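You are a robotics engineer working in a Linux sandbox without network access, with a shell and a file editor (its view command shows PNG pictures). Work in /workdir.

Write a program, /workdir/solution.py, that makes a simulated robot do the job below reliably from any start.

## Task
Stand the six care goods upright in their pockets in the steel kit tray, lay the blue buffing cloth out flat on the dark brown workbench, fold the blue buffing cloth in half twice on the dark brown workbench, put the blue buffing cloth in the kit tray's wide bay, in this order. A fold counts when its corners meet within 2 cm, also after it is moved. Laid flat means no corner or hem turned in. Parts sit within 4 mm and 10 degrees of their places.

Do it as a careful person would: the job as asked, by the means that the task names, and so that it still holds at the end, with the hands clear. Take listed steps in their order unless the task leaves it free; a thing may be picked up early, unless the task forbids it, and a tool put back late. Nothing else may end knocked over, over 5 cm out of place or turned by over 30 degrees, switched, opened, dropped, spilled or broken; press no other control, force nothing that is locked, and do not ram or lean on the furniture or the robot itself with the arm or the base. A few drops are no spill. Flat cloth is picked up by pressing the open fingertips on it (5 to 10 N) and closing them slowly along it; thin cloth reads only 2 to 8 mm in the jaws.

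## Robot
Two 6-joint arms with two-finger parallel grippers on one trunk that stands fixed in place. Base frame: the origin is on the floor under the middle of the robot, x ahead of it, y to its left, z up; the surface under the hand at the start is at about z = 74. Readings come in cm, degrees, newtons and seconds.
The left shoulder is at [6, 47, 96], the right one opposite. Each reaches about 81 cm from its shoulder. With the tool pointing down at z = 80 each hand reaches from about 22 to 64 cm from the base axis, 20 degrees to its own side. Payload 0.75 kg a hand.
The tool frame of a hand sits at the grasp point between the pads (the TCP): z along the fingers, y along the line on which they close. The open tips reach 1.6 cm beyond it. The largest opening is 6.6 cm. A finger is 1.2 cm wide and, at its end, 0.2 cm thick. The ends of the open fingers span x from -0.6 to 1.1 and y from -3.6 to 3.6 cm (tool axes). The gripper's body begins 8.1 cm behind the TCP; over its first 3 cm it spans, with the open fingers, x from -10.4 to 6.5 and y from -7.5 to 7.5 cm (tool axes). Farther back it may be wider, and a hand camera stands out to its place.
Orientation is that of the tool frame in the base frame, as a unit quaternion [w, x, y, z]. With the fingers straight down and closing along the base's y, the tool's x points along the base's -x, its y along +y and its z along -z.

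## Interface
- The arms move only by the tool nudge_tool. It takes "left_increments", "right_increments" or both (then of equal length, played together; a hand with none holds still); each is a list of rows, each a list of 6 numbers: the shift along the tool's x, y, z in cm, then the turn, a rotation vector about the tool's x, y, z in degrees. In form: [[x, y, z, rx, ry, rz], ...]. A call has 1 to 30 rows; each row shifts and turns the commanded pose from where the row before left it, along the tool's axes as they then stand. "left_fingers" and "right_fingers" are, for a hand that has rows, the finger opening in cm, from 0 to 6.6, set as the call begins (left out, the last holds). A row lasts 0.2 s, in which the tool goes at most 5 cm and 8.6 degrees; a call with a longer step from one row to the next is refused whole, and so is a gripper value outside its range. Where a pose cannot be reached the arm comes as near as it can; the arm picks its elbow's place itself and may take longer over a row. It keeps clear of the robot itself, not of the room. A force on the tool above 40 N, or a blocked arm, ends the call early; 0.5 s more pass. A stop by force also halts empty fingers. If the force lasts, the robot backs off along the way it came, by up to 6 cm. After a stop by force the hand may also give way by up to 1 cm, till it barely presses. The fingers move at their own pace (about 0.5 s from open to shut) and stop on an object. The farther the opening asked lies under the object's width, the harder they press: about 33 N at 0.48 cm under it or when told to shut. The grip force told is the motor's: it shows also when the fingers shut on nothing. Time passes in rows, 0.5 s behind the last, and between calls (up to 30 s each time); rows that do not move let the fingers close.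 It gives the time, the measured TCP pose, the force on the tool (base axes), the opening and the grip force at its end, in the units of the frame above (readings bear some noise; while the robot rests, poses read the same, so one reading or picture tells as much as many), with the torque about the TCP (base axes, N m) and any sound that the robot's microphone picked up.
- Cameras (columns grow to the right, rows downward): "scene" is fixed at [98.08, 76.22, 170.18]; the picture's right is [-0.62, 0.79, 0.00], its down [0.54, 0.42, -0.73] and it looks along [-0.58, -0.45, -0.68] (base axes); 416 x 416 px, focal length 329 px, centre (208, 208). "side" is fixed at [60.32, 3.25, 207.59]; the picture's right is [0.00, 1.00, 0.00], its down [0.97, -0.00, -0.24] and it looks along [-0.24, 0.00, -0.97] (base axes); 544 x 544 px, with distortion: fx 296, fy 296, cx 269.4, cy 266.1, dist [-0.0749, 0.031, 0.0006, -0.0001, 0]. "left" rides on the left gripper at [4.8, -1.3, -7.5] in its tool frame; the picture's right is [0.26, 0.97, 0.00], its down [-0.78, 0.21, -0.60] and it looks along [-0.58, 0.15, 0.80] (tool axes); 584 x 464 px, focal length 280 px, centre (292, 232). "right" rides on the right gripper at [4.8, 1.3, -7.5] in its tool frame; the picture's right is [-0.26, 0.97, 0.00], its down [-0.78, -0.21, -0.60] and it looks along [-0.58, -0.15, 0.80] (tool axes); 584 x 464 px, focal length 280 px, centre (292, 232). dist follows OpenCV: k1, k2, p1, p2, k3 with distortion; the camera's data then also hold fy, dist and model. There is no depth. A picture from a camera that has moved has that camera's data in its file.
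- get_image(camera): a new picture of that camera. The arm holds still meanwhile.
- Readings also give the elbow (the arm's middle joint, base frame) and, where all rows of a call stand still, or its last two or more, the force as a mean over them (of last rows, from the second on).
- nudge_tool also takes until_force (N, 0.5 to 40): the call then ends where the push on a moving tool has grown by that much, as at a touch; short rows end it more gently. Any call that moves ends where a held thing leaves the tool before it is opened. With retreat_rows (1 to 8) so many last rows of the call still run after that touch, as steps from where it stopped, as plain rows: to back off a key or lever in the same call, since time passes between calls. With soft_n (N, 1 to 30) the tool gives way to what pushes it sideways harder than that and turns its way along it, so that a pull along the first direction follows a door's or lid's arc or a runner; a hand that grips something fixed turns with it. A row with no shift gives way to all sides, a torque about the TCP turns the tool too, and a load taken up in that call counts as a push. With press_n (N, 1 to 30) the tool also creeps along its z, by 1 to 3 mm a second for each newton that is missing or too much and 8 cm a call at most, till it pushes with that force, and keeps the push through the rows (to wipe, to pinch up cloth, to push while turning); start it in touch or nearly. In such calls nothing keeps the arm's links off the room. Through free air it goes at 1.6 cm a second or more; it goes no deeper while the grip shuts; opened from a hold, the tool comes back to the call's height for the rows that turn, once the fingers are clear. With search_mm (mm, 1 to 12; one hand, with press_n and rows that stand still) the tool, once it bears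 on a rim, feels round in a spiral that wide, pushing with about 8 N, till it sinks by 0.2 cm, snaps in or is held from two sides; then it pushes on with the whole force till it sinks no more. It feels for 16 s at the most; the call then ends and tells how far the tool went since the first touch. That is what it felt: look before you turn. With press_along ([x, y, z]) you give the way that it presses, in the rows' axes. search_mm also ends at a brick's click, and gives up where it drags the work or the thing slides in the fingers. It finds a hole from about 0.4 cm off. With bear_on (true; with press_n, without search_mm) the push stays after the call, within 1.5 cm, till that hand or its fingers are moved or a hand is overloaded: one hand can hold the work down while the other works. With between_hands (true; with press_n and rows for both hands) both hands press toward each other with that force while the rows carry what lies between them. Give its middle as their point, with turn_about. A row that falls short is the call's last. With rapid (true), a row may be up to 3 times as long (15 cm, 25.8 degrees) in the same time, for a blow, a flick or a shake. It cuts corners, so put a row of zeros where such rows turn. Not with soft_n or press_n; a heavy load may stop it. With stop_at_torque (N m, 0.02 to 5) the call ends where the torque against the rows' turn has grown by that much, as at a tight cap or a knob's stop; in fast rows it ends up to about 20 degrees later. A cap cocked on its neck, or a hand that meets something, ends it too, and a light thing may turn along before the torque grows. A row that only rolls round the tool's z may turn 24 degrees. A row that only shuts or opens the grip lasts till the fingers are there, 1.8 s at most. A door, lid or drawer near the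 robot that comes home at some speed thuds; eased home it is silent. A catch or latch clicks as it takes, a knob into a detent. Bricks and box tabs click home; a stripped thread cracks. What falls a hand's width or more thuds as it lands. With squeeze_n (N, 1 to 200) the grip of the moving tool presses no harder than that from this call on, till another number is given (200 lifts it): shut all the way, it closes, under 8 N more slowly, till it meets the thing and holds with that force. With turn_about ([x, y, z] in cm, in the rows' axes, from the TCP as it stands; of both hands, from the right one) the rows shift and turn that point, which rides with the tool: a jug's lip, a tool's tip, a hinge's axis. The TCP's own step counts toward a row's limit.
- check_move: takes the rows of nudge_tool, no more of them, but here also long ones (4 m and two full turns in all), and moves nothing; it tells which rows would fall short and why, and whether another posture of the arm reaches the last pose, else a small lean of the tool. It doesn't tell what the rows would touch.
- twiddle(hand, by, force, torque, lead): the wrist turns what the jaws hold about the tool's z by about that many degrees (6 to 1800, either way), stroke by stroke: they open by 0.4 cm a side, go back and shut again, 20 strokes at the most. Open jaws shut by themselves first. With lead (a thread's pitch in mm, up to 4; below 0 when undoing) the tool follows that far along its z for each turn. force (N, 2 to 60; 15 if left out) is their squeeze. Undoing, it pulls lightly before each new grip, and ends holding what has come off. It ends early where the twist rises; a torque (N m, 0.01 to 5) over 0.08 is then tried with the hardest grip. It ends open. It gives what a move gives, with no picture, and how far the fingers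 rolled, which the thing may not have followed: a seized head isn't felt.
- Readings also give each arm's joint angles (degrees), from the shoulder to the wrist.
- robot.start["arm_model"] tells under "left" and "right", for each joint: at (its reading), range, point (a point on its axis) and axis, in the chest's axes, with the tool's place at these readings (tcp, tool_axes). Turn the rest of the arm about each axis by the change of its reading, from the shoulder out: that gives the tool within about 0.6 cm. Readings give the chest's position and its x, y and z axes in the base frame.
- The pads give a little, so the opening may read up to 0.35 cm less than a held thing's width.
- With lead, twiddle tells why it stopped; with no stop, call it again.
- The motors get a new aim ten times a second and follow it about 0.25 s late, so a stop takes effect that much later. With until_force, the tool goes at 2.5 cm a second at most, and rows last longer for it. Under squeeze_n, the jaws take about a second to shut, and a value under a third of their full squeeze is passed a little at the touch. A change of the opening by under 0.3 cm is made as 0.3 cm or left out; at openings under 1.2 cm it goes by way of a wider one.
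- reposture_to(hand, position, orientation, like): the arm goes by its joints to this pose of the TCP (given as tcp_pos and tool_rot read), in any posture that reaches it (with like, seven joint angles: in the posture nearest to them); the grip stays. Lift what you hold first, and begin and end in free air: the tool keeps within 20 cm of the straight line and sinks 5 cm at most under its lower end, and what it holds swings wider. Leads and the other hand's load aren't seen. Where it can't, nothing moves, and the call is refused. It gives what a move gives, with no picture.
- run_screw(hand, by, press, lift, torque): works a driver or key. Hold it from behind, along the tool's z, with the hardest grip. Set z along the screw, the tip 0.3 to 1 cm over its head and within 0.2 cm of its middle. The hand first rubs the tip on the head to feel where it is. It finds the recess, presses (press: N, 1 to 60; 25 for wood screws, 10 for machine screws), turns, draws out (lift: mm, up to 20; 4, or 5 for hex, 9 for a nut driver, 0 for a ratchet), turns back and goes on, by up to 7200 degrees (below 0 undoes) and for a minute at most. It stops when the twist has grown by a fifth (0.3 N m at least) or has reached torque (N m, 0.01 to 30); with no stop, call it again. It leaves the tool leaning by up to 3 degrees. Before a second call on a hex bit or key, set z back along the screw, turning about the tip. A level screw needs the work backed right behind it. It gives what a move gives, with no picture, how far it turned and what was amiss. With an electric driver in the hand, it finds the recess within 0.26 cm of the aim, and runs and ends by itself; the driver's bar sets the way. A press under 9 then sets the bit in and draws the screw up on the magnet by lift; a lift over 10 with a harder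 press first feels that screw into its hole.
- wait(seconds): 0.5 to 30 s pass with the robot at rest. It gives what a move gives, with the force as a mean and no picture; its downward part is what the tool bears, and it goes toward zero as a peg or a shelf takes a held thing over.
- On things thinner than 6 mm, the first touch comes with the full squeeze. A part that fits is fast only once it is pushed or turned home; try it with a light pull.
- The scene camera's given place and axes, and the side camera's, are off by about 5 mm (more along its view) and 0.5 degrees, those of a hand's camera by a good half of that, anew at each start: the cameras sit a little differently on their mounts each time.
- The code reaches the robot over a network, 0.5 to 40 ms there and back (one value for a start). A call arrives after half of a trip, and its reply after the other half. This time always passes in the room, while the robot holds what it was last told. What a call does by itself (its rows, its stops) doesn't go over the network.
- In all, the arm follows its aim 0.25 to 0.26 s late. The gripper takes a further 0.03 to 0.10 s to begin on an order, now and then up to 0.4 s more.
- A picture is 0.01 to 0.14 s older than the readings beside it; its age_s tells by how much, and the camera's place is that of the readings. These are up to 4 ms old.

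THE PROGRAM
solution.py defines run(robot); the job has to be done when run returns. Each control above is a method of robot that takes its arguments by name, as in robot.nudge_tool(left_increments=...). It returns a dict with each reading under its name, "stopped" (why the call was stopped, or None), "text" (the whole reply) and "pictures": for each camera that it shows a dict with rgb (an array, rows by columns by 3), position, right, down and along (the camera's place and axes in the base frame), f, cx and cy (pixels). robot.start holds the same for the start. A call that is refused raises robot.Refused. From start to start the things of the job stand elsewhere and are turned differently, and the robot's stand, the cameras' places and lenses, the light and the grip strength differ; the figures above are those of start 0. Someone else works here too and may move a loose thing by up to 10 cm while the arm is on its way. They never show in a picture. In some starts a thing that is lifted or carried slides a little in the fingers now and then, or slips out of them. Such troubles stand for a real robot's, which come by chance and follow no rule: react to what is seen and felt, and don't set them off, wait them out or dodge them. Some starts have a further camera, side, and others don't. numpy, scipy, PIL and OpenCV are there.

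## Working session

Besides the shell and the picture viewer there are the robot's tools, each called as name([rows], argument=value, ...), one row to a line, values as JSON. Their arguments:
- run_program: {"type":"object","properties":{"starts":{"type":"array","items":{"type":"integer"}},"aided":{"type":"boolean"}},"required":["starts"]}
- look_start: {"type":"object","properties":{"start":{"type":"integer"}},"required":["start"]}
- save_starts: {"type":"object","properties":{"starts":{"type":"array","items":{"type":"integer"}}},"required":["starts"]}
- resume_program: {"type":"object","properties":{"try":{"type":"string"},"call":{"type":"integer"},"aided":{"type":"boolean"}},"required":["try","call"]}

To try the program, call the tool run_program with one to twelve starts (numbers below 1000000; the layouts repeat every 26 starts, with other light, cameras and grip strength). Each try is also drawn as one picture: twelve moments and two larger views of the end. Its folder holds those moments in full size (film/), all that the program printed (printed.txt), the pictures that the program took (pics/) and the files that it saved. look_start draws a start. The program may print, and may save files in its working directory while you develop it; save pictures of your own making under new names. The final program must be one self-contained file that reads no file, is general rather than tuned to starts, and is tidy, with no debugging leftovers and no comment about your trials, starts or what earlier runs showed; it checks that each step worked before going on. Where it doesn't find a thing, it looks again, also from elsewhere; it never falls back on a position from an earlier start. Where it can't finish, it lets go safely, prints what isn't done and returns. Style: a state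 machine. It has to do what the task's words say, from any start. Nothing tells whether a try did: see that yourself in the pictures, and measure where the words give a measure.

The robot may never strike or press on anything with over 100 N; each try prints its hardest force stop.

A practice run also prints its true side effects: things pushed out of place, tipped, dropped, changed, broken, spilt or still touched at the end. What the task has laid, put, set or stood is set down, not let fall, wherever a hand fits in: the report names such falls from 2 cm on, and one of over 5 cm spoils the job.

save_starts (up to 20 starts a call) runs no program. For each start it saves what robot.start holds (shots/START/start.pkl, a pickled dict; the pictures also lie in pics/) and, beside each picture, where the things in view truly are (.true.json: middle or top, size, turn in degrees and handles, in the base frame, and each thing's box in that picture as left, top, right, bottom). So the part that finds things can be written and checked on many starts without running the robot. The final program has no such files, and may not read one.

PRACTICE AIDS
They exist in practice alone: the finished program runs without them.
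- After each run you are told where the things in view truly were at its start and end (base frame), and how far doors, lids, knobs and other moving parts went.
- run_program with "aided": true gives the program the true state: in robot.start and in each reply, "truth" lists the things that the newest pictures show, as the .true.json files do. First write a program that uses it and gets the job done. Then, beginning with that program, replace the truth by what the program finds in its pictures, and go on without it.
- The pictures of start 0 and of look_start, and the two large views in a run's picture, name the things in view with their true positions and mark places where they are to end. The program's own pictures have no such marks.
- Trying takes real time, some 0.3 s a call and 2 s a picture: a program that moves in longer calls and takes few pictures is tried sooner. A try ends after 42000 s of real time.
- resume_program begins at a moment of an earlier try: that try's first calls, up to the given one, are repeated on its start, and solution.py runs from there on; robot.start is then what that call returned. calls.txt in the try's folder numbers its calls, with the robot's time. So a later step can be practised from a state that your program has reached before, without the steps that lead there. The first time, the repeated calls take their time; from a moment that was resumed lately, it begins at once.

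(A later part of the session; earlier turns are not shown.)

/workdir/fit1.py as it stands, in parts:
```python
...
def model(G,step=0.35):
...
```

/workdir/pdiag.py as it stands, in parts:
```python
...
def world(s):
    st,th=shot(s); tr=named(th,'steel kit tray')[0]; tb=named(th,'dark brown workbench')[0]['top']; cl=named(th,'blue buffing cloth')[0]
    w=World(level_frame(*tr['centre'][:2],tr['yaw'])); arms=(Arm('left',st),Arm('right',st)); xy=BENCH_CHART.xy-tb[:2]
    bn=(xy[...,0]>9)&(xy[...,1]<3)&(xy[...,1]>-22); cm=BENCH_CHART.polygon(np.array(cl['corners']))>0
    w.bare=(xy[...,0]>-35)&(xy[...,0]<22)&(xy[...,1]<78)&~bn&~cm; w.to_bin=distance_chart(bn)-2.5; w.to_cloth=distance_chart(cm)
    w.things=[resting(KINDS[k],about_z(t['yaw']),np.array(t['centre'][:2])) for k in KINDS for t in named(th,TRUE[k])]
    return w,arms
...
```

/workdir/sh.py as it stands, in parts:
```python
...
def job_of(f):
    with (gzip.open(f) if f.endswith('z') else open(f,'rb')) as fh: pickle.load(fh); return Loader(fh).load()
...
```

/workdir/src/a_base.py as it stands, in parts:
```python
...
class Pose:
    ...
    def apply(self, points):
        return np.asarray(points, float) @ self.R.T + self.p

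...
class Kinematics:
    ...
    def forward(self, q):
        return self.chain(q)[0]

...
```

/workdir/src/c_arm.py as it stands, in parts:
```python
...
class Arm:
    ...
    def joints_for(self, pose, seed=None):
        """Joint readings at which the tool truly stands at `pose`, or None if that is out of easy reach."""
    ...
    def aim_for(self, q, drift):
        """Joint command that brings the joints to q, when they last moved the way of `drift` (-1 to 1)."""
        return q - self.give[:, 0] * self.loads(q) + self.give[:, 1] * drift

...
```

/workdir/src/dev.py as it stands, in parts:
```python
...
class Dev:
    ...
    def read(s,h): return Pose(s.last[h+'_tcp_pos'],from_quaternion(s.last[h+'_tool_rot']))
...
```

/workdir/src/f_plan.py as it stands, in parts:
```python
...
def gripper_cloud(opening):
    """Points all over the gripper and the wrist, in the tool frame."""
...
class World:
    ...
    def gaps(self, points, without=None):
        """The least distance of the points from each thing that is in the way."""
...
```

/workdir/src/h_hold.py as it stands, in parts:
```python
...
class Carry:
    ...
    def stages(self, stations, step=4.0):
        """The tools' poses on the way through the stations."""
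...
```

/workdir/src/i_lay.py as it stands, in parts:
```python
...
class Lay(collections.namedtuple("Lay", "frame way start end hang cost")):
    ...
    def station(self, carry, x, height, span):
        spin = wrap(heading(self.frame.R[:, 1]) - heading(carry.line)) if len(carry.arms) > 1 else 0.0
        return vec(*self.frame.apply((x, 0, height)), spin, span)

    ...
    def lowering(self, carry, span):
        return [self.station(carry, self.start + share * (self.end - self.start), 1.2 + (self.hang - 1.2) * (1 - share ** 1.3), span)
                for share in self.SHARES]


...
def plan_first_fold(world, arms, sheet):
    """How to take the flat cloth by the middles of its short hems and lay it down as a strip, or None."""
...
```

```bash
cd /workdir && cat src/f_plan.py
```

```text
# ---------------------------------------------------------------- what stands where, and how to move it

BIN_TOP, BIN_HALF, HEAP_TOP = 85.7, 14.0, 80.0
PLATE_FRONT, PLATE_TOP = 18.3, 84.0


@functools.lru_cache(maxsize=None)
def gripper_cloud(opening):
    """Points all over the gripper and the wrist, in the tool frame."""
    parts = [box_points(np.linspace(-10.4, 6.5, 12), np.linspace(-7.5, 7.5, 11), (-8.1,)),
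             box_points((-10.4, 6.5), np.linspace(-7.5, 7.5, 11), (-9.6, -11.1)),
             round_points(*[(4.5, z) for z in (-14, -17, -20, -23)])[::3]]
    for side in (-1, 1):
        sections = finger_points(side, opening).reshape(3, 4, 3)
        for a, b in zip(sections, sections[1:]):
            corners = np.linspace(a, b, 8)
            parts += [corners.reshape(-1, 3), ((corners[:, :2] + corners[:, 2:]) / 2).reshape(-1, 3)]
    return np.vstack(parts)


def distance_chart(mask):
    """For each cell of the bench's chart, the distance in cm to the nearest cell of the mask."""
    return np.minimum(cv2.distanceTransform((~mask).astype(np.uint8), cv2.DIST_L2, 3) * BENCH_CHART.cell, 99)


def on_chart(chart, points):
    """Values of a chart of the bench under the points."""
    index = np.clip(np.round(BENCH_CHART.cells(points)), 0, np.array(BENCH_CHART.shape[::-1]) - 1).astype(int)
    return chart[index[..., 1], index[..., 0]]


class World:
    """What is known to stand on the bench."""

    def __init__(self, tray):
        self.tray, self.tray_doubt = tray, np.zeros((3, 3))
        self.things, self.cramped = [], []
        self.bare = np.zeros(BENCH_CHART.shape, bool)
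        self.to_bin = self.to_cloth = self.to_any = self.room = distance_chart(self.bare)

    def chart(self, views):
        """Note where the bench is bare, and where the bin and the cloth are."""
        self.bare = np.any([bench_grain(view)[1] > 0 for view in views], axis=0)
        points = BENCH_CHART.points(BENCH)

        def covered_by(colour):
            seen = np.any([(sample(view.likeness(colour), view.project(points)) > 0.5) & view.shows(view.project(points))
                           for view in views], axis=0)
            return cv2.morphologyEx((seen & ~self.bare).astype(np.uint8), cv2.MORPH_OPEN, np.ones((7, 7), np.uint8)) > 0

        self.to_bin = distance_chart(covered_by("orange")) - 2.5
        self.to_cloth = distance_chart(covered_by("blue") & (ndimage.binary_fill_holes(
            cv2.morphologyEx(self.bare.astype(np.uint8), cv2.MORPH_CLOSE, np.ones((25, 25), np.uint8)))))

    def chart_rim(self, views):
        """Find the bin's pale rim, which juts out well beyond its foot."""
        pixels = [view.project(BENCH_CHART.points(BIN_TOP - 1.2)) for view in views]
        shown = [view.shows(own) for view, own in zip(views, pixels)]
        glow = [sample(np.clip(tint[..., 0] - tint[..., 1] - 0.25, 0, 0.3) * np.clip(tint[..., 2], 0, 2), own)
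                for view, own in zip(views, pixels) for tint in [view.tint - view.bench_tint.astype(np.float32)]]
        glow = np.float32(sum(np.multiply(glow, shown)) / (sum(shown) + 0.5))
        x, y = np.meshgrid(np.arange(-2, 22, BENCH_CHART.cell), np.arange(-16, 16, BENCH_CHART.cell))
        inside = np.minimum(x, BIN_HALF - np.abs(y))
        match = cv2.matchTemplate(glow, np.float32(np.sign(inside) * (np.abs(inside) < 1.2)), cv2.TM_CCORR)
        row, column = np.unravel_index(match.argmax(), match.shape)
        x, y, _ = np.moveaxis(BENCH_CHART.points(0) - BENCH_CHART.points(0)[row, column] - (2, 16, 0), 2, 0)
        rim = (x > 0) & (np.abs(y) < BIN_HALF)
        P('  rim', match.max(), BENCH_CHART.points(0)[row, column] + (2, 16, 0))
        self.to_bin = distance_chart(rim) - 0.8 if (self.to_bin[rim] < 0).any() else self.to_bin - 5

    def chart_room(self, views, cloth):
        """Note the open bench on which the cloth may be laid, and how far each place is from what stands there."""
        bare = np.any([bench_grain(view)[1] > 0 for view in views], axis=0)
        self.bare = self.bare | bare
        points = BENCH_CHART.points(BENCH)
        tray = (np.abs(self.tray.local(points)[..., :2]) < TRAY_HALF).all(2)
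        free = ndimage.binary_fill_holes(cv2.morphologyEx((bare | cloth).astype(np.uint8), cv2.MORPH_CLOSE, np.ones((15, 15)))) & ~tray
        rags = np.any([(sample(view.likeness("yellow"), view.project(points)) > 0.5) & view.shows(view.project(points)) for view in views], 0)
        rags = ndimage.binary_opening(rags & ~bare & ~ndimage.binary_dilation(tray, iterations=40), iterations=3)
        self.to_cloth = distance_chart(rags)
        standing = [np.linalg.norm(points - thing.middle, axis=2) < 5 for thing in self.things if thing.pocket is None]
        standing = np.any([tray, rags, self.to_bin < 2, points[..., 0] < PLATE_FRONT, *standing], 0)
        self.to_any, self.room = distance_chart(standing), distance_chart(standing | ~free)

    def surface(self):
        """Where the bench is, going by its bare parts."""
        seen = cv2.morphologyEx(self.bare.astype(np.uint8), cv2.MORPH_OPEN, np.ones((15, 15), np.uint8))
        return cv2.fillConvexPoly(np.zeros_like(seen), cv2.convexHull(cv2.findNonZero(seen)), 1) > 0

    def tray_touched(self, by=1.0):
        self.tray_doubt = self.tray_doubt + np.diag((by * vec(0.3, 0.3, 1.0)) ** 2)

    def move_tray(self, tray):
        for thing in self.things:
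            if thing.pocket is not None:
                thing.pose = tray @ self.tray.inverse() @ thing.pose
        self.tray = tray

    def track_tray(self, view):
        """Fit a hand's view to the tray, and move the tray by its likely share of the misfit.

        Returns the tray as it stands relative to that camera and how unsure its pockets' place is, or None."""
        view, read = copy.copy(view), view.pose
        for thing in self.things:
            if thing.pocket is not None:
                view.hide(thing.points, 4)
        goods = np.max([view.likeness(colour) for colour in ("red", "yellow", "green", "pink", "blue")], axis=0) > 0.7
        view.hidden = view.hidden | cv2.dilate(cv2.erode(goods.astype(np.uint8), np.ones((5, 5))), np.ones((15, 15)))
        lever = -np.column_stack([np.eye(6)[:, :2], np.append(np.radians(np.cross(UP, read.p - self.tray.p)), UP)])
        scatter = np.linalg.inv(spread(0.2, 0.2, 0.15, 0.4, 0.4, 0.4)) + lever @ self.tray_doubt @ lever.T
        fits = []
        for shift in [np.zeros(3)] + [0.6 * direction(angle) for angle in range(0, 360, 60)]:
            view.pose = read
            share, information = fit_view(view, self.tray.shifted(shift), np.linalg.inv(scatter), (12, 8, 5, 3, 3))
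            fits.append((share - 0.05 * norm(shift), shift, view.pose, information))
            if share > 0.85:
                break
        share, shift, pose, information = max(fits, key=lambda fit: fit[0])
        P('  tray share %.2f' % share, len(fits), len(visible_edges(view, self.tray)[0]), shift, read.twist_to(pose))
        if share < 0.68:
            return None
        seen = read @ pose.inverse() @ self.tray.shifted(shift)
        x, y, yaw = self.tray_doubt @ lever.T @ np.linalg.solve(scatter, read.twist_to(pose))
        noise = np.linalg.inv(information + 1e-3 * np.eye(6))
        self.tray_doubt = self.tray_doubt - self.tray_doubt @ lever.T @ np.linalg.solve(scatter + noise, lever @ self.tray_doubt)
        self.move_tray(self.tray.moved(vec(x + shift[0], y + shift[1], 0, 0, 0, yaw)))
        swing = np.hstack([np.eye(3), np.radians(np.cross(np.eye(3), seen.apply((STRIP, 0, FOAM)) - read.p)).T])[:2]
        return seen, np.sqrt(np.trace(swing @ np.linalg.inv(np.linalg.inv(scatter) + information) @ swing.T))

    @staticmethod
    def on_bench(point):
        return 14 < point[0] < 88 and -60 < point[1] < 84

    def level_at(self, point):
        """The height of the surface under a point."""
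        x, y, _ = self.tray.local(point)
        return BENCH if abs(x) > TRAY_HALF[0] or abs(y) > TRAY_HALF[1] else FOAM if x < STRIP_EDGE else FLOOR

    def pocket_pose(self, number, yaw=0.0):
        return Pose(np.append(POCKETS[number][1], FLOOR), about_z(yaw))

    def in_pocket(self, number, checked=False):
        return Thing(KINDS[POCKETS[number][0]], self.tray @ self.pocket_pose(number), number, checked)

    def gaps(self, points, without=None):
        """The least distance of the points from each thing that is in the way."""
        local = self.tray.local(points)
        walls = np.maximum(np.abs((np.abs(local[:, :2]) - TRAY_HALF + 0.2).max(1)) - 0.2, local[:, 2] - RIM)
        foam = solid_distances(local - vec(STRIP, 0, BENCH), vec(3.55, 12, FOAM - BENCH))
        gaps = [points[:, 2] - BENCH, walls, foam, np.maximum(points[:, 0] - PLATE_FRONT, points[:, 2] - PLATE_TOP),
                np.maximum(on_chart(self.to_bin, points), points[:, 2] - BIN_TOP),
                np.maximum(on_chart(self.to_cloth, points), points[:, 2] - HEAP_TOP) + 0.3]
        return np.array([gap.min() for gap in gaps + [t.distances(points) for t in self.things if t is not without]])

    def carrying_path(self, start, end, cloud, without):
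        """Poses from start to end, each as low as lets the cloud pass over everything."""
        twist = start.twist_to(end)
        shares = np.linspace(0, 1, int(max(norm(twist[:3]) / 1.5, norm(twist[3:]) / 8)) + 3)
        poses, rises = [start.toward(end, share) for share in shares], []
        for pose in poses:
            points = pose.apply(cloud)
            rises.append(next((rise for rise in range(14) if self.gaps(points + rise * UP, without).min() > 1.0), 14))
        rises = ndimage.maximum_filter1d(rises, 3)
        steps = np.abs(np.subtract.outer(range(len(poses)), range(len(poses))))
        return [pose.shifted(rise * UP) for pose, rise in zip(poses, (rises - 1.2 * steps).max(1))]


def entry_poses(kind, way, steepness):
    """Poses that take a thing into its pocket, relative to its seat: tilted, it dips the corner that lies
    toward heading `way` in, leans it against the walls there, and rights itself along them."""
    toward = np.sign(direction(way).round(3)) if kind.symmetry else direction(way)
    corner = toward * kind.size / 2
    slope = steepness * toward * np.minimum((0.6 if kind.symmetry else 0.8) / kind.size, 0.27)
    dip = 0.6 * steepness
    poses = []
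    for tilt, inward, depth in ((1, -0.25, -0.7), (1, -0.25, dip), (1, 0.22, dip), (0, 0.18, 1.0)):
        R = turn(tilt * np.degrees(np.arctan(norm(slope))) * np.cross(UP, unit(slope)))
        poses.append(Pose(corner - R @ corner + inward * toward + (FOAM - FLOOR - depth) * UP, R))
    return poses


class Transfer:
    """One way to move a thing: with which arm and grasp (the tool in the thing's frame), and where to.

    Fingers that close `askew` to the thing's faces turn it by that much."""

    def __init__(self, arm, thing, tool, width, askew):
        self.arm, self.thing, self.width, self.askew = arm, thing, width, askew
        self.approach = thing.pose.inverse() @ tool
        self.grasp = Pose(thing.pose.p, about_z(askew) @ thing.pose.R).inverse() @ tool
        self.wide, self.loose = min(OPEN, width + 2.6 + abs(askew) / 15), min(OPEN, width + 0.8)
        self.target = self.pocket = self.joints = None
        self.cost = 0.0

    def standoff(self, tool):
        """The tool lifted until its fingertips are above the thing."""
        points = (tool @ self.grasp.inverse()).apply(self.thing.kind.points)
        return tool.shifted((points[:, 2].max() + 1.5 - tool.apply(finger_points(1, 0))[:, 2].min()) * UP)

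    def way_in(self):
        """The tool high above the thing, just above it, and at the grasp."""
        tool = self.thing.pose @ self.approach
        standoff = self.standoff(tool)
        return standoff.shifted(max(85 - standoff.apply(GRIPPER)[:, 2].min(), 0) * UP), standoff, tool

    def viewpoint(self, blank):
        """Joints near the way in from which the hand's camera sees the whole thing."""
        arm, view = self.arm, copy.copy(blank)
        for q in itertools.chain([arm.joints_for(self.way_in()[0], self.joints)], arm.viewpoints(self.thing.middle, (23, 27, 32, 38))):
            if q is not None:
                view.pose = arm.camera_at(q)[0]
                if view.frames(view.project(self.thing.points), 25).all():
                    return q
        raise Trouble("the %s cannot be seen from nearby" % self.thing.kind.name)

    def station(self, world, tool, opening, headroom=8):
        """Joints and cost of having the hand at a pose, or None where it cannot come or does not fit."""
        q = self.arm.joints_for(tool, np.zeros(6))
        if q is None or abs(q[5]) > 160 or self.arm.joints_for(tool.shifted(headroom * UP), q) is None:
            return None
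        gaps = world.gaps(tool.apply(gripper_cloud(opening)), self.thing)
        if gaps.min() < 0.12:
            return None
        strain = 0.1 * max(30 - q[2], 0) + 0.1 * max(22 - q[4], 0) + 0.5 * max(q[1] - 65, 0)
        return q, 3 * (np.maximum(1.3 - gaps, 0) ** 2).sum() + strain

    def path(self, world, start, end, held):
        cloud = np.vstack([gripper_cloud(self.width), held.apply(self.thing.kind.points[::2])])
        return world.carrying_path(start, end, cloud, self.thing)

    def to(self, world, target, pocket=None):
        """This transfer ending at a target pose, or None."""
        station = self.station(world, target @ self.grasp, self.loose if pocket is not None else self.wide)
        if station is None:
            return None
        transfer = copy.copy(self)
        transfer.target, transfer.pocket = target, pocket
        transfer.cost += station[1] + norm(turn_of(target.R @ self.thing.pose.R.T)) / 150
        return transfer

    def entries(self, world, held):
        """The ways into the pocket that the hand has room for, the best first."""
        kind, found = self.thing.kind, []
        for way, steepness in itertools.product(range(45, 405, 90 if kind.symmetry else 45), (1.0, 0.7, 0.4)):
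            poses = entry_poses(kind, way, steepness)
            stations = [self.station(world, self.target @ pose @ held.inverse(), self.width, 0) for pose in poses]
            if all(stations):
                found.append((max(cost for _, cost in stations) + 12 * (1 - steepness), poses))
        return [poses for _, poses in sorted(found, key=lambda entry: entry[0])]

    def passable(self, world):
        start, end = (tool.shifted(3.2 * UP) for tool in (self.thing.pose @ self.approach, self.target @ self.grasp))
        joints = self.arm.line(self.path(world, start, end, self.grasp.inverse()), 3.0, seed=self.joints)
        return joints is not None and all(q[4] > 11 and abs(q[3]) < 100 for q in joints)


def grasps(world, arm, thing, leans, askews=(0,), stretch=0.0):
    """The transfers that can take a thing up as it stands or lies, the easiest first.

    At a `stretch` of 1 the fingertips take it high up and at its near end."""
    kind, axes = thing.kind, thing.pose.R
    if not kind.symmetry and abs(axes[2, 2]) > 0.7:
        outward = heading(thing.middle - arm.shoulder)
        closings, askews = [(outward + yaw, kind.size[0]) for yaw in range(0, 360, 15)], (0,)
    else:
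        level = [(np.cross(axes[:, 2], UP), kind.size[0])] if not kind.symmetry else \
            [(axes[:, i], kind.size[i]) for i in (0, 1) if abs(axes[2, i]) < 0.4]
        closings = [(heading(axis) + side, width) for axis, width in level for side in (-90, 90)]
    found = []
    for (yaw, width), lean, askew in itertools.product(closings, leans, askews):
        if askew and width > 3:
            continue
        pad = thing.pose.apply(kind.grip * UP) if thing.upright else thing.middle
        pad[2] = max(pad[2], thing.points[:, 2].min() + 1.6)
        R = pointing_down(yaw + askew, lean)
        length = np.abs(direction(yaw) @ axes) @ kind.size if kind.symmetry else 0.0
        nearer = max(length / 2 - 1.0 - 0.3 * width * abs(np.tan(np.radians(askew))), 0)
        pad += stretch * ((kind.high_grip - kind.grip) * UP * thing.upright - nearer * direction(yaw) - 0.35 * R[:, 2])
        tool = Pose(pad - R @ PAD, R)
        transfer = Transfer(arm, thing, tool, width, askew)
        station = transfer.station(world, tool, transfer.wide)
        if station is not None:
            transfer.joints, transfer.lean = station[0], lean
            transfer.cost = station[1] + abs(lean) / 12 + abs(askew) / 5 + 3.0 * (width > 5.2) + abs(station[0][5]) / 200
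            found.append(transfer)
    return sorted(found, key=lambda transfer: transfer.cost)


def cheapest(world, transfers):
    ranked = sorted((transfer for transfer in transfers if transfer), key=lambda transfer: transfer.cost)
    return next((transfer for transfer in ranked[:12] if transfer.passable(world)), None)


def plan_stowing(world, arm, thing):
    """A transfer that takes a standing thing straight to a free pocket of its kind, or None."""
    taken = [other.pocket for other in world.things if other is not thing]
    pockets = [n for n, pocket in enumerate(POCKETS) if pocket[0] == thing.kind.name and n not in taken]
    if not thing.upright:
        return None
    return cheapest(world, [grasp.to(world, world.tray @ world.pocket_pose(n, yaw), n)
                            for grasp in grasps(world, arm, thing, (0, 10, 20))[:8] for n in pockets
                            for yaw in range(0, 360, thing.kind.symmetry or 45)])


def free_spots(world, thing, home, limit):
    """Places on the bench with room for a thing and within `limit` of `home`, the handiest first."""
    roomy = distance_chart(~ndimage.binary_closing(world.bare, iterations=4))
    spots = []
    for xy in box_points(np.arange(28, 78, 2.0), np.arange(-25, 72, 2.0), (0,))[:, :2]:
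        reach, way = norm(xy - home), norm(xy - thing.middle[:2])
        if reach < limit:
            gap = world.gaps(np.append(xy, BENCH + 2)[None], thing)[1:].min()
            room = min(gap, on_chart(roomy, xy) + 2)
            if room > 6 or (way < 7 and gap > 4.5):
                spots.append((max(reach - 53, 0) + max(28 - reach, 0) + 0.5 * max(10 - room, 0) + way / 15, xy))
    return [xy for _, xy in sorted(spots, key=lambda spot: spot[0])]


def plan_standing(world, options, home, limit=np.inf):
    """A transfer with one of these grasps that stands their thing on the bench near `home`, or None."""
    thing = options[0].thing
    upended = np.eye(3) if thing.pose.R[2, 2] > -0.5 else turn((0, 90, 0))
    for xy in free_spots(world, thing, home, limit)[:120]:
        transfer = cheapest(world, [
            grasp.to(world, resting(thing.kind, about_z(yaw + heading(thing.pose.R[:, 0])) @ upended, xy).pose)
            for grasp in options if norm(xy - grasp.arm.shoulder[:2]) < 76 for yaw in range(0, 360, 15)])
        if transfer:
            return transfer
    return None


def plan_staging(world, arms, thing, stretch):
    """A transfer that stands a thing where the left hand takes it more easily, or None."""
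    home = arms[0].shoulder[:2]
    options = [grasp for arm in arms
               for grasp in grasps(world, arm, thing, (-45, -30, 0, 15, 25, 30, 35, 40, 44, 48, 51, 54, 57, 60),
                                   (0, -15, 15, -28, 28, -38, 38) if thing.upright else (0,), stretch)[:6 if thing.upright else 16]]
    limit = max(norm(thing.middle[:2] - home) - 1.5, 56) if thing.upright else np.inf
    return plan_standing(world, options, home, limit) if options else None


def plan_next(world, arms, things):
    """The next transfer: straight into a pocket if that can be done, else to a better place on the bench."""
    nearest = sorted(things, key=lambda thing: norm(thing.middle - arms[0].shoulder))
    lowest = sorted(nearest, key=lambda thing: thing.kind.size[2])
    plans = itertools.chain((plan_stowing(world, arms[0], thing) for thing in lowest),
                            (plan_staging(world, arms, thing, stretch) for stretch in (0, 0.5, 1) for thing in nearest))
    return next((plan for plan in plans if plan), None)
```

```bash
cd /workdir && cat > /tmp/z.py <<'E'
exec(open('sh.py').read())
j=job_of('runs/123_start8/ck_179.pkz'); a=j.right
m,carry,lay=plan_first_fold(j.world,j.arms,j.sheet)
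print(lay, a.errors.round(1))
for st in carry.stages(lay.lowering(carry,carry.station[4]))[-4:]:
    q=a.joints_for(st[1],carry.pinches[1].joints); t=a.model.forward(a.aim_for(q,np.zeros(6))); p=t.apply(gripper_cloud(0.))
    g=np.maximum(p[:,0]-17.7,p[:,2]-83.3); print(st[1].p.round(1),t.p.round(1),q.round(0),g.min().round(2),p[g.argmin()].round(1), j.world.gaps(st[1].apply(gripper_cloud(3.))).round(1)[3])
E
python3 /tmp/z.py; grep -n "class Kinematics" -A75 src/a_base.py
```

```text
Lay(frame=<__main__.Pose object at 0x7f1d0e887a10>, way=np.int64(-1), start=np.float64(16.275), end=np.float64(-5.725), hang=14.5, cost=np.float64(2.7047103796648733)) [ 0.7  0.1 -0.2 -3.   1.5 -0.6  0.1  0.   0.4 -0.1  0.  -0.  -0.  -0.   0.4 -0.5 -0.3]
[ 30.8 -42.3  80.9] [ 31.4 -41.7  80.8] [ 10.   5. 141.   4.  32. -79.] 5.58 [ 23.3 -48.   88.4] 5.0
[ 29.1 -42.3  79.7] [ 29.8 -41.8  79.5] [ 11.   5. 145.   4.  28. -78.] 3.9 [ 21.6 -48.   87.1] 3.8
[ 27.5 -42.3  78.5] [ 28.1 -41.8  78.2] [ 12.   6. 149.   4.  24. -78.] 2.61 [ 19.9 -48.   85.9] 2.6
[ 25.3 -42.3  76.8] [ 25.9 -41.9  76.5] [ 13.   9. 153.   4.  17. -77.] 0.91 [ 17.7 -48.   84.2] 0.9
107:class Kinematics:
108-    """One arm's six joints, from the model that the robot gives."""
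109-
110-    def __init__(self, model, chest):
111-        used = [i for i, axis in enumerate(model["axis"]) if norm(axis) > 0.5]
112-        self.used = used
113-        self.at = np.array(model["at"])[used]
114-        self.limits = np.array(model["range"])[used]
115-        self.points = chest.apply(np.array(model["point"])[used])
116-        self.axes = np.array([unit(chest.R @ model["axis"][i]) for i in used])
117-        tool_axes = Rotation.from_matrix(np.array(model["tool_axes"]).T).as_matrix()
118-        self.tool = chest @ Pose(model["tcp"], tool_axes)
119-        self.shoulder = self.points[1]
120-        wrist = self.points[4] + self.axes[4] * ((self.points[5] - self.points[4]) @ self.axes[4])
121-        self.wrist = self.tool.local(wrist)
122-        self.upper, self.fore = self.points[2] - self.shoulder, wrist - self.points[2]
123-
124-    def chain(self, q):
125-        """The tool's pose and each joint's point and axis at joint angles q."""
126-        R, p = np.eye(3), np.zeros(3)
127-        points, axes = np.empty((6, 3)), np.empty((6, 3))
128-        for i in range(6):
129-            points[i], axes[i] = R @ self.points[i] + p, R @ self.axes[i]
130-            step = turn(axes[i] * (q[i] - self.at[i]))
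131-            R, p = step @ R, step @ (p - points[i]) + points[i]
132-        return Pose(p, R) @ self.tool, points, axes
133-
134-    def forward(self, q):
135-        return self.chain(q)[0]
136-
137-    def jacobian(self, q):
138-        """The tool's pose, and its shift (cm) and turn (degrees) for a degree of each joint."""
139-        tool, points, axes = self.chain(q)
140-        return tool, np.vstack([np.radians(np.cross(axes, tool.p - points)).T, axes.T])
141-
142-    def inverse(self, pose, seed):
143-        """Joint angles near `seed` that reach `pose`, or None."""
144-        q = np.array(seed, float)
145-        for _ in range(40):
146-            tool, jacobian = self.jacobian(q)
147-            miss = tool.twist_to(pose)
148-            if np.abs(miss).max() < 0.002:
149-                return q
150-            step = np.linalg.solve(jacobian.T @ jacobian + 1e-5 * np.eye(6), jacobian.T @ miss)
151-            q += step * min(1.0, 25.0 / np.abs(step).max())
152-        return None
153-
154-    def posture(self, wrists):
155-        """The first three joints' angles, with the elbow up, for places of the wrist."""
156-        reach = wrists - self.shoulder
157-        upper, fore, length = norm(self.upper), norm(self.fore), np.linalg.norm(reach, axis=-1)
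158-        climb = lambda v: np.degrees(np.arctan2(v[2], v[:2] @ unit(self.fore[:2])))
159-        angle = lambda cosine: np.degrees(np.arccos(np.clip(cosine, -1, 1)))
160-        swing = wrap(np.degrees(np.arctan2(reach[..., 1], reach[..., 0])) - heading(self.fore))
161-        rise = 90 - angle(reach[..., 2] / length)
162-        at_shoulder = angle((upper ** 2 + length ** 2 - fore ** 2) / (2 * upper * length))
163-        bend = angle((length ** 2 - upper ** 2 - fore ** 2) / (2 * upper * fore))
164-        return self.at[:3] + np.stack([swing * np.sign(self.axes[0][2]), climb(self.upper) - rise - at_shoulder,
165-                                       bend - climb(self.upper) + climb(self.fore)], -1)
166-
167-    def solve(self, pose, seed):
168-        """Joint angles for `pose` with the elbow up and the wrist bent down, the roll nearest to the seed's."""
169-        reach = pose.apply(self.wrist) - self.shoulder
170-        if not 12 < norm(reach) < norm(self.upper) + norm(self.fore) - 0.05:
171-            return None
172-        q = np.append(self.posture(pose.apply(self.wrist)), self.at[3:])
173-        q[3] = 0.0
174-        _, _, axes = self.chain(q)
175-        forward = axes[3] * np.sign(axes[3] @ reach)
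176-        under = np.cross(axes[2], forward)
177-        fingers = pose.R[:, 2]
178-        q[3] = np.degrees(np.arctan2(fingers @ np.cross(axes[3], under), fingers @ under))
179-        q[4] = np.degrees(np.arccos(np.clip(fingers @ forward, -1, 1)))
180-        tool, _, axes = self.chain(q)
181-        q[5] = seed[5] + wrap(q[5] + turn_of(pose.R @ tool.R.T) @ axes[5] - seed[5])
182-        return self.inverse(pose, q)
```

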